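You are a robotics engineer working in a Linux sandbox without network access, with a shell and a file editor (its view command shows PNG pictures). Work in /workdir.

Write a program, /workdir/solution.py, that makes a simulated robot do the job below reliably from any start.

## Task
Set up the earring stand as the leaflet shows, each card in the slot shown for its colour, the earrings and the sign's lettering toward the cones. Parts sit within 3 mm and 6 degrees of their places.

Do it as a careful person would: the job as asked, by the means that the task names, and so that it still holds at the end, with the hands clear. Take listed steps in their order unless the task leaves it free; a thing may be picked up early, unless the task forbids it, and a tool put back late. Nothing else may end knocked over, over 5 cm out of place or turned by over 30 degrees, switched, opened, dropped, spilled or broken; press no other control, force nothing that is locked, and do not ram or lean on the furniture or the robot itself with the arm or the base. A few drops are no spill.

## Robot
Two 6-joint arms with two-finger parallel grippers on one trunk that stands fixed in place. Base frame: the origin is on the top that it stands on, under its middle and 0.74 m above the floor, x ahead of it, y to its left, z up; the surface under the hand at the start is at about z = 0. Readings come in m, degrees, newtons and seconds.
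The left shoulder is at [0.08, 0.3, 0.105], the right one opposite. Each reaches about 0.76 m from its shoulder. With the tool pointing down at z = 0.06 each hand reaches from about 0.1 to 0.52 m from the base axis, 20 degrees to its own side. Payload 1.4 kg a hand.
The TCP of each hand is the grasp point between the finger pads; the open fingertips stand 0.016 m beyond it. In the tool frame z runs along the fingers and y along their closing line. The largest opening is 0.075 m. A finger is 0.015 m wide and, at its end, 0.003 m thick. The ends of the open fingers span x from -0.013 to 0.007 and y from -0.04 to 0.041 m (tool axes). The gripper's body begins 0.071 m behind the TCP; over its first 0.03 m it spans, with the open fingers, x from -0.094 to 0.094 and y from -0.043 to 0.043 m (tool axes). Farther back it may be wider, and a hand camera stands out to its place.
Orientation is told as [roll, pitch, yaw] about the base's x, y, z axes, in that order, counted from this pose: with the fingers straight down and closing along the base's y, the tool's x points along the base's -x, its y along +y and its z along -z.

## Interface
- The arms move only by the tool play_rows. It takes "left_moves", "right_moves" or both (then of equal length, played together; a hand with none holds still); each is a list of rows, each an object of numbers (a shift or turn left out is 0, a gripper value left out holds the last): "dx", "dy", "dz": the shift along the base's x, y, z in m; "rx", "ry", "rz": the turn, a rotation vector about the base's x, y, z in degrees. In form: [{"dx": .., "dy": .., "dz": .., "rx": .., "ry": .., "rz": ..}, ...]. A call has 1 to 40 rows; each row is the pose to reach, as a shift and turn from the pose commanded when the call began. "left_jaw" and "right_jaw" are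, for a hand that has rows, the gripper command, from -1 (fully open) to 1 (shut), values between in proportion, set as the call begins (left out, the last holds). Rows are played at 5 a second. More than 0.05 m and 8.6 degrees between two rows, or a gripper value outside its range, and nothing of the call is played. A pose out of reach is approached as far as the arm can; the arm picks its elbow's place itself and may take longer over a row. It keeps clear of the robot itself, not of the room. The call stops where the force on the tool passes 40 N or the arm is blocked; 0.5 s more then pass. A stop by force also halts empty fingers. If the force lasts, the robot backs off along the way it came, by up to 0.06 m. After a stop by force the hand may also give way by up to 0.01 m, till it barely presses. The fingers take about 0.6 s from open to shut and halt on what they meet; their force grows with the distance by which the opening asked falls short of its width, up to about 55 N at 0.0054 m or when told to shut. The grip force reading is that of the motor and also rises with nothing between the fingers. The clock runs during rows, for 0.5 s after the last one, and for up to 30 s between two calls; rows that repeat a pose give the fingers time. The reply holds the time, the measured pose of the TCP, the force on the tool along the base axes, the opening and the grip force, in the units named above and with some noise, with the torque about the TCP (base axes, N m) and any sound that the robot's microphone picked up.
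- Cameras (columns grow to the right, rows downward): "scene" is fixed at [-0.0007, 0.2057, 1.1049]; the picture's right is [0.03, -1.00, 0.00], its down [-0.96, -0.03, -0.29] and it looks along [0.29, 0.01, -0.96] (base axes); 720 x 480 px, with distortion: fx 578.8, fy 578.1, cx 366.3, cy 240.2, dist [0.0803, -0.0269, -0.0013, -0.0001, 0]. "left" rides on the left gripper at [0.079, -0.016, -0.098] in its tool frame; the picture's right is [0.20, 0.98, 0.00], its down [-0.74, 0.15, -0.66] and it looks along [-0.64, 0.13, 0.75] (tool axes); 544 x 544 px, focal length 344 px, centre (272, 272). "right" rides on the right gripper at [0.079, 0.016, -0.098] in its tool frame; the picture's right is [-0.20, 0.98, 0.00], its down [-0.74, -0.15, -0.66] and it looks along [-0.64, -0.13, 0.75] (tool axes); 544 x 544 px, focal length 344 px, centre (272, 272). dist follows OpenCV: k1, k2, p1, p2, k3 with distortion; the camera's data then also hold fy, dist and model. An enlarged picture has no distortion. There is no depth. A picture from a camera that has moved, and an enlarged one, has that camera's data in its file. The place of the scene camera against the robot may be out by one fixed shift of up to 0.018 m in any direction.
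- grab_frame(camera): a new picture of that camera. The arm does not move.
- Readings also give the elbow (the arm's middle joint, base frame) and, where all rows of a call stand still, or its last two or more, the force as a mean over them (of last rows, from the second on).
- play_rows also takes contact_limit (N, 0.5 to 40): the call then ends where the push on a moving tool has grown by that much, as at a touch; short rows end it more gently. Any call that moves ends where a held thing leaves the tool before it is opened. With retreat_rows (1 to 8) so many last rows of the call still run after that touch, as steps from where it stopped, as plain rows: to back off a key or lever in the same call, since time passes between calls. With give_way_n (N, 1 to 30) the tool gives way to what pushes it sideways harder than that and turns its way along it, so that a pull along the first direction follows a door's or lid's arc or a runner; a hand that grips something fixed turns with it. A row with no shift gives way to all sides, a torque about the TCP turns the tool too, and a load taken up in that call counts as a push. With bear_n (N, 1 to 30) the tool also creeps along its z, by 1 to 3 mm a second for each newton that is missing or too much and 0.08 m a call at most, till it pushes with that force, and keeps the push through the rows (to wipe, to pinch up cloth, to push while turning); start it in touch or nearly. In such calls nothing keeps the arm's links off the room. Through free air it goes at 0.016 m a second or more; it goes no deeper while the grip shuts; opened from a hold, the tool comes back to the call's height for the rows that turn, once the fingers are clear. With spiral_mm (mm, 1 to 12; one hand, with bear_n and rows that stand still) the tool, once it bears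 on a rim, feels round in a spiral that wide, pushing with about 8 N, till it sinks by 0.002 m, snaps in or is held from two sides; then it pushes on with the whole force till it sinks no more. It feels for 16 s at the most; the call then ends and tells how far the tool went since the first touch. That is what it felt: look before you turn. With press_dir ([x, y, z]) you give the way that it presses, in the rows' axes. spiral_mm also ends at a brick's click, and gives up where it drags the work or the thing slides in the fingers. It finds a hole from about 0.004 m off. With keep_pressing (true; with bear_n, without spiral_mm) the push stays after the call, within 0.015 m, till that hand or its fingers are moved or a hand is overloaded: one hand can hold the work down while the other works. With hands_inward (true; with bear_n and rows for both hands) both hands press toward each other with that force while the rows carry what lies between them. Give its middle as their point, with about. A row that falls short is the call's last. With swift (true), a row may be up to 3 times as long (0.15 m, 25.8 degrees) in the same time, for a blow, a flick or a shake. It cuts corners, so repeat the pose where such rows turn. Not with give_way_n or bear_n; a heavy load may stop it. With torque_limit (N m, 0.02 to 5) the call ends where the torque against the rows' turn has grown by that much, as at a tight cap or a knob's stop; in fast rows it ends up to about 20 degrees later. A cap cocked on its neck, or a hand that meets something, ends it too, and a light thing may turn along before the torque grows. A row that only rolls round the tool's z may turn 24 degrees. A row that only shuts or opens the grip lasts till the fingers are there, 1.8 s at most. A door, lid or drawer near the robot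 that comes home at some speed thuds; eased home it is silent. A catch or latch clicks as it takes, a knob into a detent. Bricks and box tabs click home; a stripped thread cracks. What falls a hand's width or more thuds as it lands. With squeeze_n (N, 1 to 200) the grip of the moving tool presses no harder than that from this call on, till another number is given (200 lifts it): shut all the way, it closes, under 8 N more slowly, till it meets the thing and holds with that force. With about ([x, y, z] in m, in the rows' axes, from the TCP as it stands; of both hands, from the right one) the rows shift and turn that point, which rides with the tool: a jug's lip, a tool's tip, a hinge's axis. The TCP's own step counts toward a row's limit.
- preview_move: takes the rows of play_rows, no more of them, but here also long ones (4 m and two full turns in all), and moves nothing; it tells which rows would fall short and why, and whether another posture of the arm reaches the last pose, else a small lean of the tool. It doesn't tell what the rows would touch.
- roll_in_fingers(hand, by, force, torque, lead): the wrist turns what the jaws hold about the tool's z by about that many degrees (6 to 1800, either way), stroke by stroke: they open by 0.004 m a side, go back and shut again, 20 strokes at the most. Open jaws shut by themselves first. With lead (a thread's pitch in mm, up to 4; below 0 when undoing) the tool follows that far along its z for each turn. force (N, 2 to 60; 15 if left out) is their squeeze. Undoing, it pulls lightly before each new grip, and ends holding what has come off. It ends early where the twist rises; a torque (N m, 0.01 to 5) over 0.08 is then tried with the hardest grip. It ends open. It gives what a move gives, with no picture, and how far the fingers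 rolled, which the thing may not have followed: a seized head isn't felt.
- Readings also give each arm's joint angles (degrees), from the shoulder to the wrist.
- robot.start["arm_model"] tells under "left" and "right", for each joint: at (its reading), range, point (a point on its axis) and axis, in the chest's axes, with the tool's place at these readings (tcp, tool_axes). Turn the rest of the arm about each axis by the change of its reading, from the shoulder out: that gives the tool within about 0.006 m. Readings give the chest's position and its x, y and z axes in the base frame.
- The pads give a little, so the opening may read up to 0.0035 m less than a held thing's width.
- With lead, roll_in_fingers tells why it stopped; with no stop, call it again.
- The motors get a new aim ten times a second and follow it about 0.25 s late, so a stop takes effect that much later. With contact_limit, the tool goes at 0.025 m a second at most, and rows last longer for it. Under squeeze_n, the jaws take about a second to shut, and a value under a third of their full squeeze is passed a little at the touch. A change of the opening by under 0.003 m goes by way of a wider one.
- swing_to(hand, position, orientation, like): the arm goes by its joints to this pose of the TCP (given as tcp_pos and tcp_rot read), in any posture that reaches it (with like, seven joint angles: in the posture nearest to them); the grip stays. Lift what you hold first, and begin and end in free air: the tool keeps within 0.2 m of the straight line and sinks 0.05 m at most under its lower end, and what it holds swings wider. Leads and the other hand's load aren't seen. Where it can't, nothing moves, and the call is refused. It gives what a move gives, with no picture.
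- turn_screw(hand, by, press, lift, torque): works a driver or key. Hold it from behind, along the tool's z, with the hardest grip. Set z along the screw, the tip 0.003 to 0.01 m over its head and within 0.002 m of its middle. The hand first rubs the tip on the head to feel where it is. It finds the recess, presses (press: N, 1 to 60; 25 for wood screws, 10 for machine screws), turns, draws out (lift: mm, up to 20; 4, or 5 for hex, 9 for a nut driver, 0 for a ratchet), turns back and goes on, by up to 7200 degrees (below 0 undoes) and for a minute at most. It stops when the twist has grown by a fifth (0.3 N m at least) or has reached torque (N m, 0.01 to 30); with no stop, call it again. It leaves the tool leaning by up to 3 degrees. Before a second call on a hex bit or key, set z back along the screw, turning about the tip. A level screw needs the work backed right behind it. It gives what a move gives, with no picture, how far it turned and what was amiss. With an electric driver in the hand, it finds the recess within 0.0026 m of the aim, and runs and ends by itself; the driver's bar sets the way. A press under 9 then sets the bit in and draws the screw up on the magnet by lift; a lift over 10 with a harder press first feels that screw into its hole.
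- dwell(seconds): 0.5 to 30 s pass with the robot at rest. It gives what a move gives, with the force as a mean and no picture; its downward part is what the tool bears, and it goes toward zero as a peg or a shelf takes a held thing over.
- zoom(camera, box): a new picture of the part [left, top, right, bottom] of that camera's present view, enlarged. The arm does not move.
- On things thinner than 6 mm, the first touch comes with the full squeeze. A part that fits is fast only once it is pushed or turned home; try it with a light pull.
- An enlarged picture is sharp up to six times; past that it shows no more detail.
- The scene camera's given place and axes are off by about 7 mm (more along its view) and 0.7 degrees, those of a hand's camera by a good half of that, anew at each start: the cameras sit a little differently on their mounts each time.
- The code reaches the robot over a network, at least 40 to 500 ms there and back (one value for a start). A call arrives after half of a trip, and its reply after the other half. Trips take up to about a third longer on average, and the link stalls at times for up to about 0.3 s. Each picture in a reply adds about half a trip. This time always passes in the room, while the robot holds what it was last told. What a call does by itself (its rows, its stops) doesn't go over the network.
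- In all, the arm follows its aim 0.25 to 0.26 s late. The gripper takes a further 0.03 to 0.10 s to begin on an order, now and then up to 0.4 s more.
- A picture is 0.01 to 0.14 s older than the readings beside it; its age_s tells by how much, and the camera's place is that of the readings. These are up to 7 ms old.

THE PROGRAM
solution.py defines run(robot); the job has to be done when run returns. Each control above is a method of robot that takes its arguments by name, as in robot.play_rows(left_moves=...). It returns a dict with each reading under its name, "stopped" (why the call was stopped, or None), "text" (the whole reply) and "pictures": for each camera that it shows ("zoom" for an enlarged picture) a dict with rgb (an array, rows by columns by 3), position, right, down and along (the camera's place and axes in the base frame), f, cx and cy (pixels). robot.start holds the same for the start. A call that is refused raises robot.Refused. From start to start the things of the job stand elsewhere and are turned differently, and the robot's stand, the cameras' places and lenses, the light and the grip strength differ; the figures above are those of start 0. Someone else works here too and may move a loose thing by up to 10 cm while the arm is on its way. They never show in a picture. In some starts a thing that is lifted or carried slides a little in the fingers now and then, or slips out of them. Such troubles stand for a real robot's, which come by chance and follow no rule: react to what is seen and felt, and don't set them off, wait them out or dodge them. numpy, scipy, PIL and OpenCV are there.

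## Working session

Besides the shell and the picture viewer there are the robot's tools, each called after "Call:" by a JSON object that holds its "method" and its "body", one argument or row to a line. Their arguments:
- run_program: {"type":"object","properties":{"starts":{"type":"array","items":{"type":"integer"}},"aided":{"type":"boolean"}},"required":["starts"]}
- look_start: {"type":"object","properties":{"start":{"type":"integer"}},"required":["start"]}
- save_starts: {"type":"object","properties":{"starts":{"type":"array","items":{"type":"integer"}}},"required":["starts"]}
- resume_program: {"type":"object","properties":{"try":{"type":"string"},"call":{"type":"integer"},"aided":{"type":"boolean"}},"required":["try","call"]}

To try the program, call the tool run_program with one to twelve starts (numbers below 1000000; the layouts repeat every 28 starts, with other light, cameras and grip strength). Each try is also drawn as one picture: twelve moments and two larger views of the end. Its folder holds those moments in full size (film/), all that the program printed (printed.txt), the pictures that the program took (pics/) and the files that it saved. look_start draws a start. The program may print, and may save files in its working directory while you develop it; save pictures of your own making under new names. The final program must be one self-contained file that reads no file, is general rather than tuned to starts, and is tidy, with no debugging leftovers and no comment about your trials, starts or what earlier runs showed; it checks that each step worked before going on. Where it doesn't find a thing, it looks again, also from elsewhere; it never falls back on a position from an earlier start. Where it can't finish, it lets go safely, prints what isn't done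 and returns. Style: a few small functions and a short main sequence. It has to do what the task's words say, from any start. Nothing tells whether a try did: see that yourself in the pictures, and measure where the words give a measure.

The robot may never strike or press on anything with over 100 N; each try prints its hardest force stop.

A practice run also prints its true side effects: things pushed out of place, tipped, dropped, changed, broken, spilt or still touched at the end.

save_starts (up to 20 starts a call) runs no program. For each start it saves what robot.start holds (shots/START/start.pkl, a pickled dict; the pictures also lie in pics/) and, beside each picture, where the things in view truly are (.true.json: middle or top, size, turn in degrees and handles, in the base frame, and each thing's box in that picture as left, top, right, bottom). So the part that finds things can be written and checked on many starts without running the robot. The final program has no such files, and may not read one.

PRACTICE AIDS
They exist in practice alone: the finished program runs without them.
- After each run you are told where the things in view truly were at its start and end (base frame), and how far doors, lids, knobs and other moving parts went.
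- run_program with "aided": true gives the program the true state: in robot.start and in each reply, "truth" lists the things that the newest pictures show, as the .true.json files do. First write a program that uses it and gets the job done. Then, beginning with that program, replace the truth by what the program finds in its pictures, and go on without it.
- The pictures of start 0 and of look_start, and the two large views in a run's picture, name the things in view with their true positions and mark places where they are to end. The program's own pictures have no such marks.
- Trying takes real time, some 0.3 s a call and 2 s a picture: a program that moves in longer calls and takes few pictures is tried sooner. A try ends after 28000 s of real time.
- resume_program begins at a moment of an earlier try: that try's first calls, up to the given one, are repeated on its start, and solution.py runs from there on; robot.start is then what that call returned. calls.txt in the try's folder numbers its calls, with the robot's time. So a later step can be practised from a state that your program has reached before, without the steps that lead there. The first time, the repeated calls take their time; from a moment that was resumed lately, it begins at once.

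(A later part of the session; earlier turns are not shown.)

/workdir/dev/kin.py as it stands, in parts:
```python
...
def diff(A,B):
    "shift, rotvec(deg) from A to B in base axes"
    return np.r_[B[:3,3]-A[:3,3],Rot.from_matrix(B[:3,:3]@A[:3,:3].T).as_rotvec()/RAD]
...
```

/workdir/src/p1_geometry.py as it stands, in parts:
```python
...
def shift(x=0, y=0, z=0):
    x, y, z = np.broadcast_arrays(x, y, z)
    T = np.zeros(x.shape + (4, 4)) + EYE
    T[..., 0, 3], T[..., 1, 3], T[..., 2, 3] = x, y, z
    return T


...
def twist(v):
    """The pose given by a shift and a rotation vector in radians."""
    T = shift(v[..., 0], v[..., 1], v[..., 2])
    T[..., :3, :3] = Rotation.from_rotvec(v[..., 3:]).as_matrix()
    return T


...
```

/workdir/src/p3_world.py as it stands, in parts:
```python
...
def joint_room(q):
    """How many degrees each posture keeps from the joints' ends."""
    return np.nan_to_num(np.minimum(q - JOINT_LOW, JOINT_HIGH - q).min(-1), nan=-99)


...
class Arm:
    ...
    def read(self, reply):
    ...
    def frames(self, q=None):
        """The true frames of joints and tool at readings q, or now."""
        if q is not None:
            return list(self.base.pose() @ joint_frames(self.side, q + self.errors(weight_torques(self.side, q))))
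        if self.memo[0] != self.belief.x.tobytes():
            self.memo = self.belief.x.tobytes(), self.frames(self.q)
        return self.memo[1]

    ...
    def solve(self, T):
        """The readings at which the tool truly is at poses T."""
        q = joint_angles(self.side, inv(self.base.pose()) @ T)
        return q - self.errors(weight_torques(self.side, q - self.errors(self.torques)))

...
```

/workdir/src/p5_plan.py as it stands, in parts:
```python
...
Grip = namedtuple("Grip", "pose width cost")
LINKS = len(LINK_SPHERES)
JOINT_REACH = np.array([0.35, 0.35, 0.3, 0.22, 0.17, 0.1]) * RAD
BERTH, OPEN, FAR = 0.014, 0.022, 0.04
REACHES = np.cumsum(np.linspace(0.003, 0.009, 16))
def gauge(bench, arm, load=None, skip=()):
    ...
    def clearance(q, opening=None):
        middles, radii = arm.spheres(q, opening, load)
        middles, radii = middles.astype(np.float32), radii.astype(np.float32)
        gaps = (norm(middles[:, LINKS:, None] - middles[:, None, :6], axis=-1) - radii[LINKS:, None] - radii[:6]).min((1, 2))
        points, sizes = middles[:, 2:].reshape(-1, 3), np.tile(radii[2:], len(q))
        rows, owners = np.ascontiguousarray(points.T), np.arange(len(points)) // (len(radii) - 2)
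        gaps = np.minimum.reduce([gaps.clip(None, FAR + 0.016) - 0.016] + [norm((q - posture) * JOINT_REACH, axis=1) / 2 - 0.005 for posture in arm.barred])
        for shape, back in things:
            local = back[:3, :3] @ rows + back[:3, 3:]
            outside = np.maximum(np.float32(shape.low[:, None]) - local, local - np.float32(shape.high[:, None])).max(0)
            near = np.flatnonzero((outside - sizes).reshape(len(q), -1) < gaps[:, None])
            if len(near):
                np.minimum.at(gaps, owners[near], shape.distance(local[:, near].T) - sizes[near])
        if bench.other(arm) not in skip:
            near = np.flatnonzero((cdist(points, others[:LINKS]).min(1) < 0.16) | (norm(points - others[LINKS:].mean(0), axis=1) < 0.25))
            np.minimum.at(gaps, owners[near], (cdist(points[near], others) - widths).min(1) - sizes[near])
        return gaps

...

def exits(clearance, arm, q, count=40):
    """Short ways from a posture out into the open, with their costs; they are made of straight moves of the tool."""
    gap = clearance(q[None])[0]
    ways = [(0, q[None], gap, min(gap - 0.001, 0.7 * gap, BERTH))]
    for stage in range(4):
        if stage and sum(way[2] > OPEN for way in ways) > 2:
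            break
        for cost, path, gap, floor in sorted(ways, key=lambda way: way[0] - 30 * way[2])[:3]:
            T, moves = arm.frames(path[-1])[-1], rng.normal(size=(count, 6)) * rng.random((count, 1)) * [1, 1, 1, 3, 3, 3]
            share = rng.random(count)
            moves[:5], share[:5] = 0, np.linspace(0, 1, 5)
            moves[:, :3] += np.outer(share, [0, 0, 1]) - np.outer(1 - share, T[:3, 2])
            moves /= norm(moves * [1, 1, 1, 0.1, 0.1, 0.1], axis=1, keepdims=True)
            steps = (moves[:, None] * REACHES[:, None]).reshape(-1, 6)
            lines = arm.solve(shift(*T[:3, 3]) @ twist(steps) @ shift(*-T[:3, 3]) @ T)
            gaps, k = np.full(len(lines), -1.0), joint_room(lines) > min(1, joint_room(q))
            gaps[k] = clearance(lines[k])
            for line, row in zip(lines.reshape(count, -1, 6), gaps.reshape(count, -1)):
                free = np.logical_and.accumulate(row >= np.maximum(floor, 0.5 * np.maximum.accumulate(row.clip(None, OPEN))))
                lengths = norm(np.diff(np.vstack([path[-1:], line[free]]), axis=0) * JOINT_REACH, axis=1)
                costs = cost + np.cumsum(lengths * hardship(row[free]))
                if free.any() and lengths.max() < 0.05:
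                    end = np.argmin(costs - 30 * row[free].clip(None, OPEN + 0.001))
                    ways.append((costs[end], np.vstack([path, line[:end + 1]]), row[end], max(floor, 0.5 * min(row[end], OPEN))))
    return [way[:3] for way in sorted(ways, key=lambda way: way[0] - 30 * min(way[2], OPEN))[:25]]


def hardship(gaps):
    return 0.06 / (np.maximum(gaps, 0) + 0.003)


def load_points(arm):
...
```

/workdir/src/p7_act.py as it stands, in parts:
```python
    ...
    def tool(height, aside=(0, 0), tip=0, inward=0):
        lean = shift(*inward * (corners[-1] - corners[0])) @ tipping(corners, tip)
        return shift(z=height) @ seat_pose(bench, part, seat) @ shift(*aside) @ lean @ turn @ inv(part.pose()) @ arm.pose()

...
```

```bash
cd /workdir/src; cat p6_bench.py p7_act.py
```

```text
# ---------------------------------------------------------------- the bench

class Kind:
    """What all parts of a sort have in common."""

    def __init__(self, shape, holds, mates, depth, turns, play, rub=(1.5, 4, 1.5, 6), tip=0):
        self.filling, self.grips = shape.filling(0.014), grips(shape, *holds)
        self.mates, self.depth, self.rise = np.array(mates) * MM, depth * MM, (depth + 5) * MM
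        self.turns, self.play, self.rub, self.tip = turns, np.array(play), rub, tip


def part_kinds():
    x, y, z = rot("z", 90), EYE, rot("x", 90)
    side_points = [(0, 48, h) for h in (152, 130, 108)] + [(0, 52, 85), (0, 52, 55), (0, 52, 25), (0, 30, 78), (0, 10, 70),
                                                           (0, -6, 78), (0, -6, 52), (0, -38, 24), (0, -54, 26), (0, 0, -6)]
    along = range(-100, 101, 20)
    card_points = [(a, 0, h) for a in (-16, 0, 16) for h in (62, 2)] + [(a, 0, h) for a in (-22, 22) for h in (57, 9)]
    leans = [(EYE, 0), (rot("x", 4), 1), (rot("x", -4), 1)]
    return {
        "side": Kind(SIDE, [(x, 6, 0, side_points)], [(0, -47.5, -15), (0, 42.5, -15)], 15, [(EYE, 0)], (0.4, 0.7, 0.3, 0.3, 1, 0.4), (4, 6, 8), 5),
        "rail": Kind(RAIL, [(y, 22, 0, [(a, 0, h) for a in along for h in (21, 5)]),
                            (z, 26, 2, [(a, b, 13) for a in along for b in (-8, 8)])],
                     [(a, 0, 0) for a in SIDE_X], 15, [(EYE, 0), (rot("z", 180), 0)], (0.8, 0.6, 0.5, 1, 0.2, 0.3)),
        "card": Kind(CARDS["red"], [(y, 1.5, 0, card_points), (x, 48, 3, [(0, b, h) for b in (-11, 0, 11) for h in (20, 40, 58)]),
                                    (z, 64, 4, [(0, b, 32) for b in (-12, 12)])],
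                     [(-24, 0, 0), (24, 0, 0)], 12, leans, (1, 0.7, 0.5, 4, 0.4, 1)),
        "sign": Kind(SIGN, [(y, 4, 0, [(a, 0, h) for a in range(-120, 121, 20) for h in (40, 8)]),
                            (z, 48, 3, [(a, b, 24) for a in along for b in (-11, 0, 11)])],
                     [(a, 0, 0) for a in SIDE_X], 20, [(EYE, 0)], (0.8, 0.5, 0.5, 2, 0.2, 0.3)),
        "cone": Kind(CONE, [(rot("z", a), 28, 0, [(0, 0, h) for h in (10, 16, 23)]) for a in range(0, 180, 30)],
                     [(0, 0, 0)], 14, [(EYE, 0)], (1, 1, 0.3, 0.5, 0.5, 0)),
    }


FIXTURES = Shape((None, [lathe([(60, 0), (60, 60), (32, 110)]), lathe([(30, 0), (30, 1000)])]
                  + [box((15, 105), span(y, 204), (0, 14)) for y in (-300, 300)]))


class Bench:
    """The robot and the things before it."""

    def __init__(self, robot):
        self.robot, self.belief, self.things = robot, Belief(), []
        self.arms = [Arm(self.belief, name, robot.start) for name in ("left", "right")]
        for arm in self.arms:
            q = random_postures(120000)
            tools = joint_frames(arm.side, q)[-1]
            near = (abs(tools[:, :3, 3] - [0.3, 0, 0.27]) < [0.15, 0.16, 0.15]).all(1)
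            arm.offers = q[near], tools[near]
        self.overview = robot.start["pictures"]["scene"]
        self.camera = Thing(self.belief, "scene").put(None, camera_pose(self.overview), (9, 9, 13, 0.7, 0.7, 0.7))
        self.table = self.add("table", TABLE).put(None, EYE, np.zeros(6))
        self.add("fixtures", FIXTURES).put(None, EYE, np.zeros(6))
        self.plinth, self.leaflet = self.add("plinth", PLINTH), self.add("leaflet", LEAFLET)
        self.part_board, self.card_board = self.add("part board", PART_BOARD), self.add("card board", CARD_BOARD)
        kinds = part_kinds()
        self.sides, self.rails, self.cones = [[self.add(name, shape, kinds[name]) for _ in range(2)]
                                              for name, shape in (("side", SIDE), ("rail", RAIL), ("cone", CONE))]
        self.sign = self.add("sign", SIGN, kinds["sign"])
        self.cards = {colour: self.add(colour + " card", shape, kinds["card"]) for colour, shape in CARDS.items()}

    def add(self, name, shape, kind=None):
        thing = Thing(self.belief, name, shape)
        thing.kind, thing.lift = kind, 0.015
        self.things.append(thing)
        return thing

    def placed(self):
        return [thing for thing in self.things if thing.pivot is not None]

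    def other(self, arm):
        return self.arms[arm is self.arms[0]]


# ---------------------------------------------------------------- moving and looking

def play(bench, arm, poses, **options):
    """Sends the tool through these poses, given as the motors would read them."""
    while poses:
        rows = change(arm.aim, np.array(poses[:40])) / [1, 1, 1, RAD, RAD, RAD]
        rows = rows[np.logical_and.accumulate(norm(rows[:, 3:], axis=1) < 150)]
        moves = [dict(zip(("dx", "dy", "dz", "rx", "ry", "rz"), map(float, row))) for row in rows]
        try:
            reply = bench.robot.play_rows(**{arm.name + "_moves": moves}, **options)
        except bench.robot.Refused as refusal:
            raise Trouble(f"a move was refused: {refusal}")
        for each in bench.arms:
            each.read(reply)
        arm.aim, poses = poses[len(rows) - 1], poses[len(rows):]
        short = "out of reach" in reply["text"]
        if short or reply["stopped"]:
            arm.aim = arm.reading
            arm.barred += [arm.q] * short
            raise Trouble(f"the {arm.name} arm was stopped: {reply['stopped'] or 'out of reach'}")


def drive(bench, arm, postures, touching=False):
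    """Goes through postures, leading each joint by as much as its friction has been found to hold it back."""
    lean, commands = np.zeros(6), []
    if joint_room(postures).min() < -1.5:
        raise Trouble("the goal is out of reach")
    for before, posture in zip([arm.q, *postures], postures):
        lean = np.clip(lean + (posture - before) / 0.12, -1, 1)
        commands.append(posture + arm.bias + arm.friction * lean)
    poses = list(joint_frames(arm.side, np.array(commands))[-1])
    play(bench, arm, line(arm.aim, poses[0], 0.04) + poses[1:])
    if not touching and arm.q[2] < 140:
        short = np.clip(postures[-1] - arm.q, -0.7, 0.7)
        arm.bias += 0.3 * short
        arm.friction = np.clip(arm.friction + 0.1 * short * lean, 0.05, 0.8)


def set_jaws(bench, arm, opening, **options):
    play(bench, arm, [arm.aim], **{arm.name + "_jaw": float(np.clip(1 - 2 * opening / FULL_OPENING, -1, 1))}, **options)


def follow(bench, arm, path, gaps):
    """Goes along a path of postures, slowly at its ends and where it is narrow."""
    lengths = norm(np.diff(path, axis=0) * JOINT_REACH, axis=1) + 1e-6
    run = np.cumsum(lengths)
    stride = np.clip(np.r_[0.008, gaps[1:-1], 0.008], 0.006, 0.04)[1:]
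    stride = (stride + 0.35 * abs(run[:, None] - run)).min(1).clip(None, 0.01 + 0.5 * run)
    tools = joint_frames(arm.side, path)[-1]
    steps = change(tools[:-1], tools[1:])
    effort = np.maximum.reduce([lengths / stride, norm(steps[:, :3], axis=1) / 0.04, norm(steps[:, 3:], axis=1) / (7 * RAD)])
    clock = np.r_[0, np.cumsum(effort)]
    ticks = np.linspace(0, clock[-1], int(clock[-1]) + 2)[1:]
    drive(bench, arm, np.transpose([np.interp(ticks, clock, joint) for joint in path.T]))


def line(A, B, stride):
    step = change(A, B)
    count = int(max(norm(step[:3]) / stride, norm(step[3:]) / min(5 * stride, 8 * RAD))) + 1
    return [changed(A, step * (i + 1) / count) for i in range(count)]


def travel(bench, arm, goal, short=0.0):
    """Goes to a posture by a free way, or stops that much short of it."""
    if joint_room(goal) < 0:
        raise Trouble("the goal is out of reach")
    path, gaps = find_path(bench, arm, goal)
    k = norm((path - goal) * JOINT_REACH, axis=1) >= short
    count = np.flatnonzero(k)[-1] + 1 if k.any() else 0
    if count > 1:
        follow(bench, arm, path[:count], gaps[:count])


def glide(bench, arm, T, touching=False):
    """Moves the tool slowly and straight to pose T."""
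    drive(bench, arm, arm.solve(np.array(line(arm.pose(), T, 0.006))), touching)


def off_by(A, B, points):
    return apply(A, points) - apply(B, points)


def settle(bench, arm, T, points, within, tries=4):
    """Corrects until these points of the tool are within so much of where pose T has them."""
    for _ in range(tries):
        error = norm(off_by(arm.pose(), T, points) * [1, 1, 0.4], axis=1).max()
        if error < within:
            break
        glide(bench, arm, T)
    return norm(off_by(arm.pose(), T, points), axis=1).max()


def hand_view(bench, arm):
    picture = bench.robot.grab_frame(camera=arm.name)["pictures"][arm.name]
    return View(picture, arm.camera, bench.things + arm.fingers, bench.arms)


def scene_view(bench, point=None, radius=0.2):
    """An enlarged picture of the scene camera around a point, or of its whole view."""
    whole = View(bench.overview, bench.camera, [], [])
    middle, half = whole.size / 2, whole.size / 2
    if point is not None:
        point = apply(inv(bench.camera.pose()), np.array([point]))[0]
        half = half * np.clip(radius * whole.f / point[2] / half[1], 1 / 6, 1)
        middle = np.clip(whole.project(point), half, whole.size - half)
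    picture = bench.robot.zoom(camera="scene", box=[int(v) for v in (*(middle - half), *(middle + half))])["pictures"]["zoom"]
    return View(picture, bench.camera, bench.things + [f for arm in bench.arms for f in arm.fingers], bench.arms)


def observe(bench, view, *wanted):
    """Corrects the belief by a picture. Tells for each thing that should show how well it matched."""
    things = [thing for thing in bench.placed() if len(thing.shape.edges) and thing is not bench.table]
    match = align(view, [thing for thing in things if thing.seen])
    for thing in things:
        if not thing.seen or thing in wanted and match.get(thing, 1) < GOOD_MATCH:
            match.update(align(view, [thing]))
    for thing, quality in match.items():
        thing.seen |= quality > GOOD_MATCH
    return match


def vantage(bench, arm, points, distance, berth=0.03, unlike=()):
    """A free posture from which the hand's camera has a good view of these points."""
    q = random_postures(40000)
    cameras = arm.base.pose() @ joint_frames(arm.side, q)[-1] @ arm.camera.pivot
    target = np.mean(points, 0)
    local = np.einsum("nji,nj->ni", cameras[:, :3, :3], target - cameras[:, :3, 3])
    slopes = local[:, :2] / np.maximum(local[:, 2:], 1e-3)
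    costs = 4 * norm(slopes - [0, -0.3], axis=1) + 5 * abs(np.log(np.maximum(local[:, 2], 1e-3) / distance))
    costs += 2 * norm((q - arm.q) * JOINT_REACH, axis=1) + 2 * (1 + cameras[:, 2, 2])
    for posture in unlike:
        costs += np.clip(3 - norm(q - posture, axis=1) / 30, 0, None)
    k = np.argsort(costs)[:150]
    k = k[gauge(bench, arm, load_points(arm))(q[k]) >= berth][:25]
    if not len(k):
        raise Trouble("no place to look from was found")
    for i in k:
        costs[i] += 5 * hidden(bench, cameras[i, :3, 3], points).mean()
    return q[k[costs[k].argmin()]]


def hidden(bench, eye, points):
    """Which of the points have something well before them, seen from the eye."""
    depth = np.full(len(points), np.inf)
    for thing in bench.placed():
        back = inv(thing.pose())
        depth = np.minimum(depth, thing.shape.cast((back @ np.r_[eye, 1])[:3], (points - eye) @ back[:3, :3].T)[0])
    return (1 - depth) * norm(points - eye, axis=1) > 0.03


def park(bench, arm):
    """Folds the arm up, as far from the stand as there is room."""
    q = np.array([[arm.side * heading, -70, 150, 20, 0, 0] for heading in range(-30, 91, 15)], float)
    far = norm(arm.frames(q)[-1][:, :2, 3] - bench.plinth.pose()[:2, 3], axis=1)
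    best = q[np.argmax(np.minimum(far, 0.5) - abs(q[:, 0]) / 2000 + 20 * gauge(bench, arm, skip=bench.arms)(q))]
    if norm(best - arm.q) > 20:
        travel(bench, arm, best)


# ---------------------------------------------------------------- handling a part

Seat = namedtuple("Seat", "pose supports")
FINGERTIPS = np.array([[0, 0, 0.016], [-0.02, 0, -0.01]])


def best_opening(bench, arm, q, width):
    """The opening around a part that leaves the fingers most room."""
    openings = np.minimum(width + np.array([0.005, 0.008, 0.012, 0.018, 0.026]), FULL_OPENING)
    gaps = gauge(bench, arm, skip=bench.arms + [arm.load])(np.tile(q, (len(openings), 1)), openings)
    return openings[np.argmax(np.minimum(gaps, (openings - width) / 2) + 0.05 * openings)]


def take(bench, part, arm, grip):
    """Closes the hand on the part, wherever that is."""
    def goal():
        return part.pose() @ grip.pose

    set_jaws(bench, arm, best_opening(bench, arm, arm.solve(goal()), grip.width))
    travel(bench, arm, arm.solve(goal()), short=0.06)
    if observe(bench, hand_view(bench, arm), part).get(part, 1) < GOOD_MATCH:
        raise Trouble(f"the {part.name} isn't where it was")
    travel(bench, arm, arm.solve(goal()))
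    if settle(bench, arm, goal(), FINGERTIPS, 0.0012, 3) > 0.005:
        raise Trouble(f"the hand didn't get to the {part.name}")
    off = change(EYE, inv(arm.pose()) @ goal()) * [1, 0, 1, 0, 1, 0]
    set_jaws(bench, arm, 0, squeeze_n=40)
    if not grip.width - 0.005 < arm.opening < grip.width + 0.003:
        raise Trouble(f"the hand missed the {part.name}")
    part.put(arm, twist(off), (1, 0.4, 1, 0.7, 1.5, 0.7), inv(grip.pose))
    arm.load, arm.width = part, grip.width


def let_go(bench, arm):
    opening = best_opening(bench, arm, arm.q, arm.width)
    arm.load = None
    set_jaws(bench, arm, opening)


def step_back(bench, arm):
    """Takes the hand a little way from what it is near."""
    clearance = gauge(bench, arm)
    path = exits(clearance, arm, arm.q)[0][1]
    if len(path) > 1:
        follow(bench, arm, path, clearance(path))


def pick_up(bench, part, step):
    take(bench, part, step.arm, step.grip)
    glide(bench, step.arm, shift(z=part.lift) @ step.arm.pose())


def hand_over(bench, part, step):
    giver = part.parent
    travel(bench, giver, step.meeting)
    take(bench, part, step.arm, step.grip)
    let_go(bench, giver)
    step_back(bench, giver)
    park(bench, giver)


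def seat_pose(bench, part, seat):
    """Where the part belongs, given how its supports truly stand."""
    pose = bench.plinth.pose() @ seat.pose
    if not seat.supports:
        return pose
    mates = apply(pose, part.kind.mates)
    moves = np.array([apply(thing.pose() @ inv(thing.frame()), mate[None])[0] - mate for thing, mate in zip(seat.supports, mates)])
    across = mates[1] - mates[0]
    return changed(pose, np.r_[moves.mean(0), np.cross(across, moves[1] - moves[0]) / (across @ across)])


def tipping(mates, degrees):
    """Raises the second of two mating points about the first."""
    axis = np.cross(mates[-1] - mates[0], [0, 0, 1])
    return changed(shift(*mates[0]), np.r_[0, 0, 0, axis / (norm(axis) + 1e-9) * degrees * RAD]) @ shift(*-mates[0])


def insert(bench, part, seat, turn):
    """Rubs the held part into its seat in small circles; a long tab goes in corner first."""
    arm, kind = part.parent, part.kind
    mates = apply(inv(arm.pose()) @ part.pose(), kind.mates)

    def tool(height, aside=(0, 0), tip=0, inward=0):
        lean = shift(*inward * (corners[-1] - corners[0])) @ tipping(corners, tip)
        return shift(z=height) @ seat_pose(bench, part, seat) @ shift(*aside) @ lean @ turn @ inv(part.pose()) @ arm.pose()

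    def heights():
        return off_by(part.pose(), seat_pose(bench, part, seat) @ turn, kind.mates)[:, 2]

    def rub(rim, radius, tip):
        t = np.linspace(0, 1, 24 if radius > 2 else 10 if radius > 1 else 5)
        angles = np.arange(len(t)) + rng.random() * 7
        circle = np.c_[np.cos(angles), np.sin(angles) * (1 - 0.13 * tip)] * np.interp(t, [0, 0.15, 0.55, 0.8, 1], [0, 1, 1, 0.3, 0])[:, None]
        poses = [tool(max(rim - np.interp(u, [0, 0.15, 0.6, 1], [-1, 2, 6, 8]) * MM, -0.004), radius * MM * aside,
                      tip * np.interp(u, [0.7, 0.9], [1, 0]), tip / 100 * np.interp(u, [0.5, 0.7, 0.9, 1], [1, -1, -1, 0]))
                 for u, aside in zip(t, circle)]
        drive(bench, arm, arm.solve(np.array(poses)), touching=True)
        return heights().mean() < rim - 0.0045

    corners = kind.mates[np.argsort(norm(mates, axis=1))]
    if joint_room(arm.solve(tool(kind.rise, tip=kind.tip))) < 3:
        corners = corners[::-1]
    travel(bench, arm, arm.solve(tool(kind.rise)), short=0.025)
    observe(bench, hand_view(bench, arm), part)
    travel(bench, arm, arm.solve(tool(kind.rise, tip=kind.tip, inward=kind.tip / 100)))
    rim = kind.depth
    for attempt in range(9):
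        if attempt % 3 == 0:
            observe(bench, hand_view(bench, arm), part)
            observe(bench, scene_view(bench, part.pose()[:3, 3]), part)
        settle(bench, arm, tool(rim + 0.004, tip=kind.tip, inward=kind.tip / 100), mates, 0.001, 2)
        sinking = rub(rim, kind.rub[attempt % len(kind.rub)], kind.tip)
        while sinking and heights().max() > 0.001:
            sinking = rub(heights().mean(), 1, 0)
        if heights().max() < 0.0025:
            return
        rim = kind.depth if kind.tip else min(kind.depth, heights().max() + 0.002)
        glide(bench, arm, shift(z=rim + 0.004 - heights().mean()) @ arm.pose(), touching=True)
    raise Trouble(f"the {part.name} didn't go in")


def set_down(bench, part, seat, turn):
    arm = part.parent
    insert(bench, part, seat, turn)
    part.put(bench.plinth, seat.pose, part.kind.play)
    let_go(bench, arm)
    step_back(bench, arm)
    observe(bench, hand_view(bench, arm), part)
```

```bash
cd /workdir/src; for f in build.sh debug.py truth.py overlay.py xcommon.py x5.py x6.py fake.py sim.py t4.py why.py vw.py; do echo "### $f"; cat $f; done
```

```text
### build.sh
#!/bin/bash
# usage: build.sh [extra files...]  (no args = final)
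cd /workdir/src; cat p[1-9]_*.py "$@" > /workdir/solution.py; python -c "import ast;ast.parse(open('/workdir/solution.py').read())" && wc -l /workdir/solution.py
### debug.py

# ================= DEBUG
import pickle, time, traceback
np.set_printoptions(precision=1, suppress=True, linewidth=200)
DBG = dict(n=0, goal=None, views=[], t0=time.time(), calls=0)
LOG = open('log.txt', 'w')
def log(*a): print('[%d|%.0f|%.0f]' % (DBG['calls'], time.time() - DBG['t0'], time.process_time()), *a, flush=True, file=LOG)
def _wrap(name, before=None, after=None):
    f = globals()[name]
    def g(*a, **k):
        if before: before(*a, **k)
        r = f(*a, **k)
        if after: after(r, *a, **k)
        return r
    globals()[name] = g
def _rel(b):
    if not DBG['goal']: return ''
    part, seat, turn = DBG['goal']
    S = seat_pose(b, part, seat); X = inv(S) @ part.pose() @ inv(turn)
    return 'rel %s' % (change(EYE, X) / UNITS)
def _obs(m, b, view, *wanted):
    DBG['n'] += 1; DBG['calls'] += 1
    cv2.imwrite('ov%03d.jpg' % DBG['n'], overlay(view, [t for t in b.placed() if t is not b.table]), [1, 88])
    DBG['views'].append(dict(n=DBG['n'], png=cv2.imencode('.jpg', view.image.astype(np.uint8), [1, 96])[1], f=view.f, c=view.centre, T=view.camera.pose(), cam=view.camera.name,
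        things=[(t.name, t.pose(), t.parent.name if t.parent else None) for t in view.things if t.pivot is not None], spheres=[a.spheres() for a in b.arms]))
    log('  ov%d' % DBG['n'], view.camera.name, ' '.join('%s%s%.0f' % ('*' * (t in wanted), t.name[:4], x * 100) for t, x in m.items()), _rel(b))
_wrap('observe', after=_obs)
_drive = drive
def drive(b, arm, postures, touching=False):
    try: _drive(b, arm, postures, touching)
    finally:
        r = DBG['reply']; T = joint_frames(arm.side, postures[-1])[-1]
        log('    ', arm.name[0], len(postures), traceback.extract_stack()[-2].name, 'err', change(T, arm.reading)[:3] / MM, 'F', r[arm.name + '_wrist_force'], 'op %.1f' % (arm.opening * 1e3), _rel(b), r['stopped'] or '', *[l for l in r['text'].split('\n') if not any(l.startswith(k) for k in ('time', 'left_', 'right_', 'chest', 'left joints', 'right joints'))])
def _sj(r, b, arm, o, **k): log('     jaws', arm.name[0], '%.1f -> %.1f' % (o * 1e3, arm.opening * 1e3), DBG['reply'][arm.name + '_gripper_force'])
_wrap('set_jaws', after=_sj)
_read = Arm.read
def _rd(self, reply): DBG['reply'] = reply; DBG['calls'] += self.side > 0 and self.q is not None; _read(self, reply)
Arm.read = _rd
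def _ins(b, part, seat, turn): DBG['goal'] = part, seat, turn; log('INSERT', part.name)
_wrap('insert', before=_ins)
def _tk(b, part, arm, grip): DBG['goal'] = None; log('fric', arm.friction * 10, 'bias', arm.bias * 10); log('TAKE', part.name, arm.name, 'at', grip.pose[:3, 3] * 1e3, 'z', grip.pose[:3, 2], 'x', grip.pose[:3, 0])
_wrap('take', before=_tk)
### truth.py
def from_truth(b, T, k=1):
    fl = lambda c, a, z=0: shift(c[0], c[1], z) @ rot('z', a)
    by = lambda n: [x for x in T if x['name'] == n]
    F = np.array((1, 1, .1, .05, .05, .7))
    p = by('slate plinth')[0]; b.plinth.put(None, fl(p['centre'], p['yaw']), F)
    g = by('earring sign')[0]; b.part_board.put(None, fl(g['centre'], g['yaw']) @ shift(0, -0.039), F)
    g = by('green display card')[0]; CB = fl(g['centre'], g['yaw']) @ shift(0.084, -0.069); b.card_board.put(None, CB, F)
    b.leaflet.put(None, fl(CB[:2, 3] + [0.263, 0.285], -90), (10, 10, .1, .1, .1, 3))
    b.add('walls', Shape((None, [box((400, 500), (-2000, 2000), (0, 900)), box((-900, 500), (885, 1000), (0, 900)), box((-900, 500), (-900, -330), (0, 80))]))).put(None, shift(*CB[:3, 3]), np.zeros(6))
    for t, x in zip(b.sides, (-.075, .069)): t.put(b.part_board, shift(x, .109, .027) @ rot('z', 90), (.5, 2.5, .4, .3, 1.5, .5)); t.lift = .021
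    b.sign.put(b.part_board, shift(0, .039, .009), (1.5, .7, .3, 2, .2, .5)); b.sign.lift = .018
    for i, c in enumerate('orange pink yellow white green black red blue'.split()):
        b.cards[c].put(b.card_board, shift(CARD_X[i % 4] * MM, -.005 + .08 * (i // 4), .012), (1, 1, .3, 4, .3, 1)); b.cards[c].lift = .018
    for t, x in zip(b.rails, by('slotted rail')):
        X = shift(*x['centre']) @ rot('z', x['yaw']) @ shift(z=-.013)
        t.put(None, X, (1, 1, 1, 1 + x['tilt'], .3 + x['tilt'] / 3, .7))
    for t, x in zip(b.cones, by('ring cone')):
        if x['tilt'] < 30: t.put(None, fl(x['centre'], 0, x['centre'][2] - .027), (1, 1, .5, .1, .1, 0))
        else: t.put(None, shift(*x['centre']) @ rot('z', x['yaw']) @ rot('y', 90) @ shift(z=-.027), (2, 2, 2, 10, 10, 0))
    for t in (b.plinth, b.part_board, b.card_board): t.seen = True
def seats_of(b, k):
    sd = sorted([t for t in b.sides if t.parent is b.plinth], key=lambda t: t.pivot[0, 3]); rl = sorted([t for t in b.rails if t.parent is b.plinth], key=lambda t: -t.pivot[2, 3])
    if k == 'side': S = [Seat(shift(x * MM, .0225, .022), ()) for x in SIDE_X]
    elif k == 'cone': S = [Seat(shift(x * MM, -.066, .022), ()) for x in PEG_X]
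    elif k in ('lower', 'upper', 'sign'): S = [Seat(dict(lower=shift(0, -.0155, .047), upper=shift(0, .0325, .097), sign=shift(0, .0705, .1795))[k], sd)]
    else:
        i = 'yellow blue orange black red white green pink'.split().index(k)
        S = [Seat(shift(CARD_X[i % 4] * MM, .0325 - .048 * (i // 4), .111 - .05 * (i // 4)), [rl[i // 4]] * 2)]
    return [s for s in S if not any(t.parent is b.plinth and np.allclose(t.pivot, s.pose) for t in b.things)]
def jobs_of(b): return [(b.sides,'side'),(b.sides,'side'),(b.rails,'lower'),(b.rails,'upper')]+[([b.cards[c]],c) for c in 'yellow blue orange black red white green pink'.split()]+[([b.sign],'sign'),(b.cones,'cone'),(b.cones,'cone')]
### overlay.py
def overlay(view, things, s=1.5):
    im = cv2.resize((255 * (view.image[..., ::-1] / 255.) ** 0.7).astype(np.uint8), None, fx=s, fy=s, interpolation=cv2.INTER_CUBIC)
    scene = view.scene(); things = [t for t in things if t in scene]
    e = outline(view, scene, things, 5)
    if len(e.points):
        r, w = measure(view, e, contrast(view, scene, e, 1.5), 2)
        for u, a, b in zip(e.pixels, r, w):
            cv2.circle(im, tuple(int(x) for x in ((u + 0.5) * s - 0.5) * 16), 16, (0, 255, 0) if b > 0.2 and abs(a) < 1 else (0, 0, 255), -1, cv2.LINE_AA, 4)
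    return im
### xcommon.py

def opening_moves(b, robot):
    for arm in b.arms:
        back = Thing(b.belief, 'b', Shape((GREY, [box((-2000, 2000), (-2000, 2000), (300, 310))]))).put(arm, EYE, np.zeros(6))
        align(View(robot.start['pictures'][arm.name], arm.camera, arm.fingers + [back], []), arm.fingers)
    for arm in b.arms:
        for q in (arm.q + [0, -25, 20, -2, 0, 0], [0, -25, 95, 65, 0, 0]):
            p = straight(arm.q, np.array(q, float)); follow(b, arm, p, np.full(len(p), 0.03))
    for arm in b.arms: park(b, arm)
    observe(b, scene_view(b))
    for arm, board in zip(b.arms, (b.part_board, b.card_board)):
        seen = []
        for t in (board, b.plinth, b.plinth, board):
            seen.append(vantage(b, arm, apply(t.pose(), box((-.08, .08), (-.08, .08), [.02])), 0.28, 0.039, seen))
            travel(b, arm, seen[-1]); observe(b, hand_view(b, arm))
        park(b, arm)
### x5.py

def run(robot):
    b = Bench(robot); from_truth(b, robot.start['truth'])
    if int(round(b.plinth.pivot[0, 3] * 1000)) not in (294, 305, 247, 282): return inspect(robot)
    try:
        opening_moves(b, robot)
        for parts, k in jobs_of(b)[:NJOBS]:
            parts = [p for p in parts if p.parent is not b.plinth and p.pivot is not None]
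            (route, choice, cost), part = min([(plan_route(b, p, seats_of(b, k)), p) for p in parts], key=lambda r: r[0][2])
            log('ROUTE', k, [s.arm.name for s in route], cost)
            park(b, b.other(route[0].arm))
            pick_up(b, part, route[0])
            observe(b, hand_view(b, route[0].arm), part)
            for step in route[1:]: hand_over(b, part, step)
            set_down(b, part, *choice)
            observe(b, scene_view(b, b.plinth.pose()[:3, 3] + [0, 0, 0.06], 0.17), part)
    except Exception as e: log(traceback.format_exc()); print(repr(e))
    pickle.dump(DBG['views'], open('views.pkl', 'wb'))
NJOBS = 15
### x6.py

def inspect(robot):
    b = Bench(robot); from_truth(b, robot.start['truth'])
    try:
        opening_moves(b, robot)
        key = int(round(b.plinth.pivot[0, 3] * 1000))
        parts = {294: b.sides, 305: b.rails, 247: [b.cards['white']], 282: b.cones[1:]}.get(0, b.sides); part = parts[-1]
        best = None
        for arm in b.arms:
            g = part.kind.grips; c = pose_costs(b, arm, part, g, part.pose(), part.lift) + g.cost + 2 * (1 + (part.pose() @ g.pose)[:, 2, 2])
            if best is None or c.min() < best[0]: best = c.min(), Step(arm, pick(g, c.argmin()), None)
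        arm = best[1].arm; eye = b.other(arm)
        pick_up(b, part, best[1]); observe(b, hand_view(b, arm), part)
        travel(b, eye, vantage(b, eye, np.array([[0.3, 0.03 * arm.side, 0.27]]), 0.2, 0.039))
        C = eye.camera.pose(); hold = inv(arm.pose()) @ part.pose(); mid = part.kind.mates.mean(0) * .5 + part.shape.middle * .5
        q = np.vstack([(lambda q: q[norm(apply(joint_frames(arm.side, q)[-1], apply(hold, mid[None]))[:, 0] - [.3, 0, .27], axis=1) < .2])(random_postures(100000)) for _ in range(6)])
        P = inv(C) @ arm.frames(q)[-1] @ hold; m = apply(P, mid[None])[:, 0]; dist = 0.07 + 0.6 * (part.shape.high - part.shape.low).max() + .05
        look = -np.einsum('nji,nj->ni', P[:, :3, :3], m / norm(m, axis=1, keepdims=True))
        for d in ((0, -1, 0), (1, 0, 0), (0, 0, -1), (0, 1, -.3), (-1, 0, -.4), (.5, -.5, -.7), (-.4, .5, -.7), (.3, -.5, .8)):
            c = 4 * norm(look - np.array(d) / norm(d), axis=1) + 4 * abs(np.log(m[:, 2].clip(.01) / dist)) + 3 * norm(m[:, :2] / m[:, 2:].clip(.01) - [0, -.35], axis=1)
            k = np.argsort(c)[:300]; k = k[gauge(b, arm, load_points(arm))(q[k]) > .025]
            log('LOOK', d, c[k[0]], look[k[0]]); travel(b, arm, q[k[0]])
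            part.doubt(np.array([.5, .5, .5, .3, .3, .3])); observe(b, hand_view(b, eye), part)
            if d[2] == 0: observe(b, scene_view(b, part.pose()[:3, 3], dist * .6), part)
            pic = robot.zoom(camera=eye.name, box=[122, 0, 422, 300])['pictures']['zoom']
            observe(b, View(pic, eye.camera, b.things + eye.fingers + arm.fingers, b.arms), part)
    except Exception as e: log(traceback.format_exc()); print(repr(e))
    pickle.dump(DBG['views'], open('views.pkl', 'wb'))
### fake.py
import glob,pickle,time,sys,json
for f in sorted(glob.glob('/workdir/src/p[1-9]_*.py')): exec(compile(open(f).read(),f,'exec'))
sys.path.insert(0,'/workdir/dev');from mont import mont
np.set_printoptions(precision=2,suppress=True,linewidth=170)
exec(open('/workdir/src/truth.py').read())
class R0:
    def __init__(s,n): s.start=pickle.load(open(f'/workdir/shots/{n}/start.pkl','rb'))
def truth_of(s):
    T=[]
    for k in (s,s+28):
        try: t=json.load(open(f'/workdir/shots/{k}/pics/000_scene.true.json'))['things']
        except: continue
        if len(t)>len(T):T=t
    return T
def setq(arm,q,op=None):
    arm.q=np.array(q,float);arm.torques=weight_torques(arm.side,arm.q);arm.memo=(None,None);arm.reading=joint_frames(arm.side,arm.q)[-1]
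    if op is not None: arm.opening=op
### sim.py
exec(open('/workdir/src/fake.py').read())
class Fake:
    class Refused(Exception): pass
    def __init__(s,n):
        s.start=dict(R0(n).start);s.start['truth']=truth_of(n);s.r={k:v for k,v in s.start.items() if k!='pictures'};s.r['stopped']=None;s.r['text']='';s.rows=0;s.calls=0
        s.T={}
        for h in ('left','right'):
            a,b,c=s.r[h+'_tcp_rot'];s.T[h]=shift(*s.r[h+'_tcp_pos'])@rot('z',c)@rot('y',b)@rot('x',a)@DOWN
    def play_rows(s,**k):
        s.calls+=1
        for h in s.T:
            if h+'_moves' in k:
                R=np.array([[r[c] for c in ('dx','dy','dz','rx','ry','rz')] for r in k[h+'_moves']]);s.rows+=len(R)
                P=np.array([s.T[h]]+[changed(s.T[h],r*[1,1,1,RAD,RAD,RAD]) for r in R]);d=change(P[:-1],P[1:])
                assert len(R)<=40 and norm(d[:,:3],axis=1).max()<.05 and norm(d[:,3:],axis=1).max()<8.6*RAD,(len(R),d)
                s.T[h]=P[-1];s.r[h+'_tcp_pos']=P[-1][:3,3];s.r[h+'_tcp_rot']=Rotation.from_matrix((P[-1]@DOWN)[:3,:3]).as_euler('xyz',True)
                if h+'_jaw' in k: s.r[h+'_opening']=(1-k[h+'_jaw'])/2*.075 if k[h+'_jaw']<1 else s.width
        return s.r
    def grab_frame(s,camera): return dict(pictures={camera:s.start['pictures'][camera]})
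    def zoom(s,camera,box): return dict(pictures={'zoom':s.start['pictures'][camera]})
### t4.py
exec(open('/workdir/src/sim.py').read())
exec(open('xcommon.py').read());exec(open('x5.py').read())
DBG=dict(views=[]);import traceback
def log(*a): print('%.0f'%(time.time()-t0),R.rows,R.calls,*a)
def align(*a): return {}
_t=take
def take(b,p,a,g): R.width=g.width;_t(b,p,a,g)
_f=find_path
def find_path(b,arm,goal):
    t=time.time()
    try: return _f(b,arm,goal)
    except Trouble: pickle.dump((b.belief,b.things,b.arms,arm,goal),open('/tmp/fail.pkl','wb'));raise
    finally:
        if time.time()-t>3:
            load = arm.load and apply(inv(arm.pose()) @ arm.load.pose(), arm.load.kind.filling)
            print('  slow %.0f'%(time.time()-t),arm.name,arm.load and arm.load.name,gauge(b,arm,load)(np.array([arm.q,goal]))*1e3,arm.q,goal,traceback.extract_stack()[-3].name)
NJOBS=15
for s in map(int,sys.argv[1:]):
    t0=time.time();R=Fake(s);run(R)
### why.py
exec(open('/workdir/src/fake.py').read())
b=Bench.__new__(Bench);b.belief,b.things,b.arms,arm,goal=pickle.load(open('/tmp/fail.pkl','rb'))
def why(q):
    allt=b.placed()+[b.other(arm)];own=gauge(b,arm,load_points(arm),allt)(q[None])[0]
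    r={t.name:gauge(b,arm,load_points(arm),[u for u in allt if u is not t])(q[None])[0] for t in allt}
    return 'own %.0f '%(own*1e3)+' '.join('%s %.0f'%(n,g*1e3) for n,g in r.items() if g<min(own,.03))
print(arm.name,'other',b.other(arm).q,'op',arm.opening)
cl=gauge(b,arm,load_points(arm))
for q in (arm.q,goal):
    print(q,why(q));E=exits(cl,arm,q);print([(round(e[0],2),len(e[1]),round(e[2]*1e3)) for e in E[:8]]);print(E[0][1][-1],why(E[0][1][-1]))
for q in straight(arm.q,goal)[::8]: print(why(q))
### vw.py
# usage: vw.py run cols scale n1 n2 ...  (raw views; prefix o for overlay)
import sys,pickle,cv2,numpy as np
sys.path.insert(0,'/workdir/dev');from mont import mont
run=sys.argv[1];V=None;ims=[]
for a in sys.argv[4:]:
    if ':' in a: run,a=a.split(':');V=None
    if a[0]=='o': im=cv2.imread(f'/workdir/runs/{run}/ov{int(a[1:]):03d}.jpg');im=cv2.resize(im,None,fx=1/1.5*float(sys.argv[3]),fy=1/1.5*float(sys.argv[3]),interpolation=cv2.INTER_AREA)
    else:
        V=V or {d['n']:d for d in pickle.load(open(f'/workdir/runs/{run}/views.pkl','rb'))}
        im=cv2.imdecode(V[int(a)]['png'],1)[...,::-1];im=(255*(im/255.)**.75).astype(np.uint8);im=cv2.resize(im,None,fx=float(sys.argv[3]),fy=float(sys.argv[3]),interpolation=cv2.INTER_AREA)
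    ims.append(np.ascontiguousarray(im))
mont(ims,int(sys.argv[2]),'/workdir/v/a.png',1,sys.argv[4:])
```

View /workdir/start0/pics/000_scene.png

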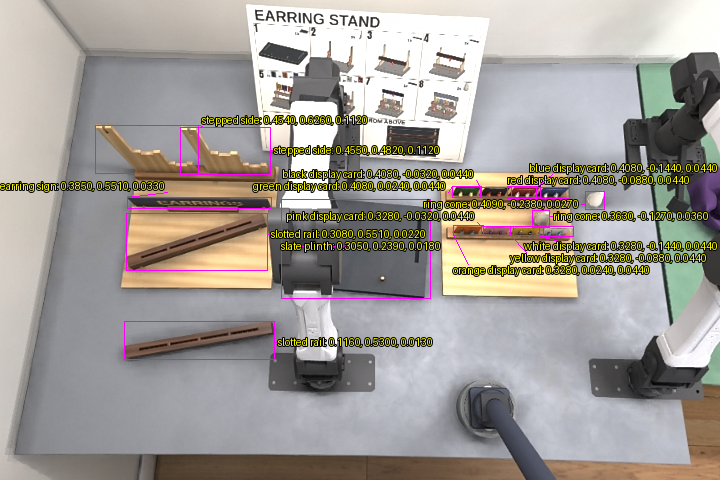

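```bash
cd /workdir; ls runs | tail -8; ls v | head -50; cat dev/mont.py
```

```text
010_start2
010_start21
010_start9
011_start0
011_start2
011_start21
011_start9
012_start2
a.png
b.png
full6.png
leaf6.png
m0.png
m1.png
m2.png
import cv2,sys,numpy as np
def mont(files,cols,out,scale=1.0,labels=None):
    ims=[cv2.imread(f) if isinstance(f,str) else f for f in files]
    ims=[cv2.resize(i,None,fx=scale,fy=scale,interpolation=cv2.INTER_AREA if scale<1 else cv2.INTER_CUBIC) for i in ims]
    h=max(i.shape[0] for i in ims);w=max(i.shape[1] for i in ims)
    rows=(len(ims)+cols-1)//cols
    M=np.zeros((rows*h,cols*w,3),np.uint8)
    for k,i in enumerate(ims):
        i=i.copy()
        if labels: cv2.putText(i,str(labels[k]),(4,16),0,0.55,(0,0,255),2)
        M[k//cols*h:k//cols*h+i.shape[0],k%cols*w:k%cols*w+i.shape[1]]=i
    cv2.imwrite(out,M)
```

```bash
cd /workdir/src; python - <<'E'
s=open('p5_plan.py').read()
a=s.index('def exits(');b=s.index('def hardship')
s=s[:a]+'''def exits(clearance, arm, q, count=40):
    """Short ways from a posture out into the open, the best first; they are made of straight moves of the tool."""
    def rank(cost, gap):
        return cost - 30 * np.minimum(gap, OPEN) - (gap > OPEN)

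    gap = clearance(q[None])[0]
    ways = [Way(0, q[None], gap, min(gap - 0.001, 0.7 * gap, BERTH))]
    for stage in range(5):
        if stage and sum(way.gap > OPEN for way in ways) > 2:
            break
        for way in sorted(ways, key=lambda way: rank(way.cost * rng.random(), way.gap) - 0.01 * stage * len(way.path) * rng.random())[:3]:
            T, moves = arm.frames(way.path[-1])[-1], rng.normal(size=(count, 6)) * rng.random((count, 1)) * [1, 1, 1, 3, 3, 3]
            share = rng.random(count)
            moves[:5], share[:5] = 0, np.linspace(0, 1, 5)
            moves[:, :3] += np.outer(share, [0, 0, 1]) - np.outer(1 - share, T[:3, 2])
            moves /= norm(moves * [1, 1, 1, 0.1, 0.1, 0.1], axis=1, keepdims=True)
            steps = (moves[:, None] * REACHES[:, None]).reshape(-1, 6)
            lines = arm.solve(shift(*T[:3, 3]) @ twist(steps) @ shift(*-T[:3, 3]) @ T)
            gaps, k = np.full(len(lines), -1.0), joint_room(lines) > min(1, joint_room(q))
            gaps[k] = clearance(lines[k])
            for line, row in zip(lines.reshape(count, -1, 6), gaps.reshape(count, -1)):
                free = np.logical_and.accumulate(row >= np.maximum(way.floor, 0.5 * np.maximum.accumulate(row.clip(None, OPEN))))
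                lengths = norm(np.diff(np.vstack([way.path[-1:], line[free]]), axis=0) * JOINT_REACH, axis=1)
                costs = way.cost + np.cumsum(lengths * hardship(row[free]))
                if free.any() and lengths.max() < 0.05:
                    ways += [Way(costs[end], np.vstack([way.path, line[:end + 1]]), row[end], max(way.floor, 0.5 * min(row[end], OPEN)))
                             for end in {np.argmin(rank(costs * weight, row[free])) for weight in (1, -0.1 * (row[free].max() < OPEN) + 0.001)}]
    return sorted(ways, key=lambda way: rank(way.cost, way.gap))[:25]


'''+s[b:]
s=s.replace('LINKS = len','Way = namedtuple("Way", "cost path gap floor")\nLINKS = len')
s=s.replace("[gaps.clip(None, FAR + 0.016) - 0.016]","[np.minimum(2 * (gaps - 0.016), FAR)]")
open('p5_plan.py','w').write(s)
E
export OMP_NUM_THREADS=1; (timeout 550 python t4.py 21 9 > /tmp/a.txt 2>&1 &) ; timeout 550 python t4.py 2 0 > /tmp/b.txt 2>&1; sleep 5; cat /tmp/a.txt /tmp/b.txt
```

```text
5 269 17 ROUTE side ['right', 'left'] 7.063133830748051
11 471 38 ROUTE side ['left', 'right'] 13.210677407580581
  slow 38 right None [40.   7.8] [-45.12 -70.05 150.1   19.9    0.1   -0.03] [ 37.82 -19.7  131.07 -42.86 -34.83 -86.81] take
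51 542 46 Traceback (most recent call last):
  File "<string>", line 14, in run
  File "/workdir/src/p7_act.py", line 216, in hand_over
    take(bench, part, step.arm, step.grip)
    ~~~~^^^^^^^^^^^^^^^^^^^^^^^^^^^^^^^^^^
  File "/workdir/src/t4.py", line 7, in take
    def take(b,p,a,g): R.width=g.width;_t(b,p,a,g)
                                       ~~^^^^^^^^^
  File "/workdir/src/p7_act.py", line 180, in take
    travel(bench, arm, arm.solve(goal()), short=0.06)
    ~~~~~~^^^^^^^^^^^^^^^^^^^^^^^^^^^^^^^^^^^^^^^^^^^
  File "/workdir/src/p7_act.py", line 68, in travel
    path, gaps = find_path(bench, arm, goal)
                 ~~~~~~~~~^^^^^^^^^^^^^^^^^^
  File "/workdir/src/t4.py", line 11, in find_path
    try: return _f(b,arm,goal)
                ~~^^^^^^^^^^^^
  File "/workdir/src/p5_plan.py", line 148, in find_path
    raise Trouble("no free way was found")
Trouble: no free way was found

Trouble('no free way was found')
6 295 18 ROUTE side ['left'] 2.348318292341143
8 407 29 ROUTE side ['left'] 1.4295427932852482
11 521 40 ROUTE lower ['left'] 2.554270844980457
14 602 51 ROUTE upper ['left'] 2.949659598232284
17 727 64 ROUTE yellow ['right'] 3.1271812524849745
19 848 76 ROUTE blue ['right'] 2.690196332389686
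21 929 87 ROUTE orange ['right'] 0.7054286670645635
23 1014 98 ROUTE black ['right'] 3.519066509488777
26 1105 109 ROUTE red ['right'] 2.277248155955032
28 1184 120 ROUTE white ['right'] 1.3855956686297919
31 1268 131 ROUTE green ['right'] 1.1739958086226228
33 1370 142 ROUTE pink ['right'] 0.8061648961359833
35 1448 153 ROUTE sign ['left'] 5.3706368375918725
38 1563 166 ROUTE cone ['right'] 2.7623505291634585
41 1697 179 ROUTE cone ['left'] 3.683475266069174
5 248 16 ROUTE side ['left'] 3.1096003787135187
7 366 28 ROUTE side ['left', 'right', 'left'] 13.821252292624958
  slow 29 left None [12.43 39.4 ] [-45.78 -26.51 142.53 -56.75  47.28  71.14] [ 45. -70. 150.  20.   0.   0.] park
43 491 41 Traceback (most recent call last):
  File "<string>", line 14, in run
  File "/workdir/src/p7_act.py", line 219, in hand_over
    park(bench, giver)
    ~~~~^^^^^^^^^^^^^^
  File "/workdir/src/p7_act.py", line 158, in park
    travel(bench, arm, best)
    ~~~~~~^^^^^^^^^^^^^^^^^^
  File "/workdir/src/p7_act.py", line 68, in travel
    path, gaps = find_path(bench, arm, goal)
                 ~~~~~~~~~^^^^^^^^^^^^^^^^^^
  File "/workdir/src/t4.py", line 11, in find_path
    try: return _f(b,arm,goal)
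                ~~^^^^^^^^^^^^
  File "/workdir/src/p5_plan.py", line 148, in find_path
    raise Trouble("no free way was found")
Trouble: no free way was found

Trouble('no free way was found')
7 288 20 ROUTE side ['left'] 1.4295427932852482
9 395 31 ROUTE side ['left'] 1.4295427932852482
12 502 42 ROUTE lower ['left'] 2.5532073789083745
15 610 54 ROUTE upper ['left'] 3.1422824814159402
18 721 67 ROUTE yellow ['right', 'left'] 15.28912887655508
24 919 87 ROUTE blue ['right'] 2.6937687825928185
27 1016 99 ROUTE orange ['left'] 5.009398290781048
30 1144 111 ROUTE black ['right'] 5.211002286586396
32 1250 123 ROUTE red ['left'] 3.6139085277826135
35 1374 135 ROUTE white ['left'] 2.3636502966684634
37 1472 146 ROUTE green ['right'] 3.0599551089736146
40 1575 158 ROUTE pink ['right'] 0.8067398276383255
43 1645 169 ROUTE sign ['left', 'right'] 8.36165742687998
51 1847 190 ROUTE cone ['right'] 9.652051079932422
54 1975 203 Traceback (most recent call last):
  File "<string>", line 10, in run
TypeError: 'NoneType' object is not iterable

TypeError("'NoneType' object is not iterable")
```

```bash
cd /workdir/src; export OMP_NUM_THREADS=1; sed -i "s#open('/tmp/fail.pkl','wb')#open('/tmp/fail%d.pkl'%s,'wb')#" t4.py; sed -i "s#open('/tmp/fail.pkl','rb')#open('/tmp/fail%s.pkl'%sys.argv[1],'rb')#" why.py; (timeout 550 python t4.py 21 > /tmp/a.txt 2>&1 &) ; timeout 550 python t4.py 2 > /tmp/b.txt 2>&1; sleep 15; python why.py 21; python why.py 2
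```

```text
right other [-59.2  -13.75 125.77 -53.92  56.47  55.48] op 0.032
[-45.12 -70.05 150.1   19.9    0.1   -0.03] own 40 
[(0, 1, 40), (np.float64(0.01), 2, 40), (np.float64(0.01), 2, 40), (np.float64(0.01), 2, 40), (np.float64(0.01), 2, 40), (np.float64(0.01), 2, 40), (np.float64(0.01), 2, 40), (np.float64(0.01), 2, 40)]
[-45.12 -70.05 150.1   19.9    0.1   -0.03] own 40 
[ 37.82 -19.7  131.07 -42.86 -34.83 -86.81] own 40 left 8
[(np.float64(0.6), 20, 24), (np.float64(0.6), 21, 25), (np.float64(0.6), 21, 24), (np.float64(0.6), 21, 22), (np.float64(0.61), 21, 24), (np.float64(0.61), 21, 23), (np.float64(0.61), 21, 25), (np.float64(0.61), 21, 25)]
[ 23.78 -28.8  131.39 -26.69 -26.97 -88.68] own 40 left 24
own 40 
own 40 
own 40 
own 40 
own 40 
own 40 
own 40 
own 40 
own 40 
own 40 
own 40 
own 40 left 21
own 40 left 10
left other [ 42.37 -20.8  130.2  -36.24  -5.5  -75.54] op 0.032
[-45.78 -26.51 142.53 -56.75  47.28  71.14] own 40 side 29 right 15
[(0, 1, 12), (np.float64(0.02), 2, 12), (np.float64(0.03), 2, 13), (np.float64(0.02), 2, 12), (np.float64(0.02), 2, 12), (np.float64(0.02), 2, 12), (np.float64(0.02), 2, 12), (np.float64(0.02), 2, 12)]
[-45.78 -26.51 142.53 -56.75  47.28  71.14] own 40 side 29 right 15
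[ 45. -70. 150.  20.   0.   0.] own 40 
[(0, 1, 39), (np.float64(0.01), 2, 40), (np.float64(0.01), 2, 40), (np.float64(0.01), 2, 40), (np.float64(0.01), 2, 40), (np.float64(0.01), 2, 40), (np.float64(0.01), 2, 40), (np.float64(0.01), 2, 40)]
[ 45. -70. 150.  20.   0.   0.] own 40 
own 40 side 29 right 15
own 40 
own 40 
own 40 
own 40 
own 40 
own 40 
own 40 
own 40 
own 40 
own 40 
own 40 
own 40 
```

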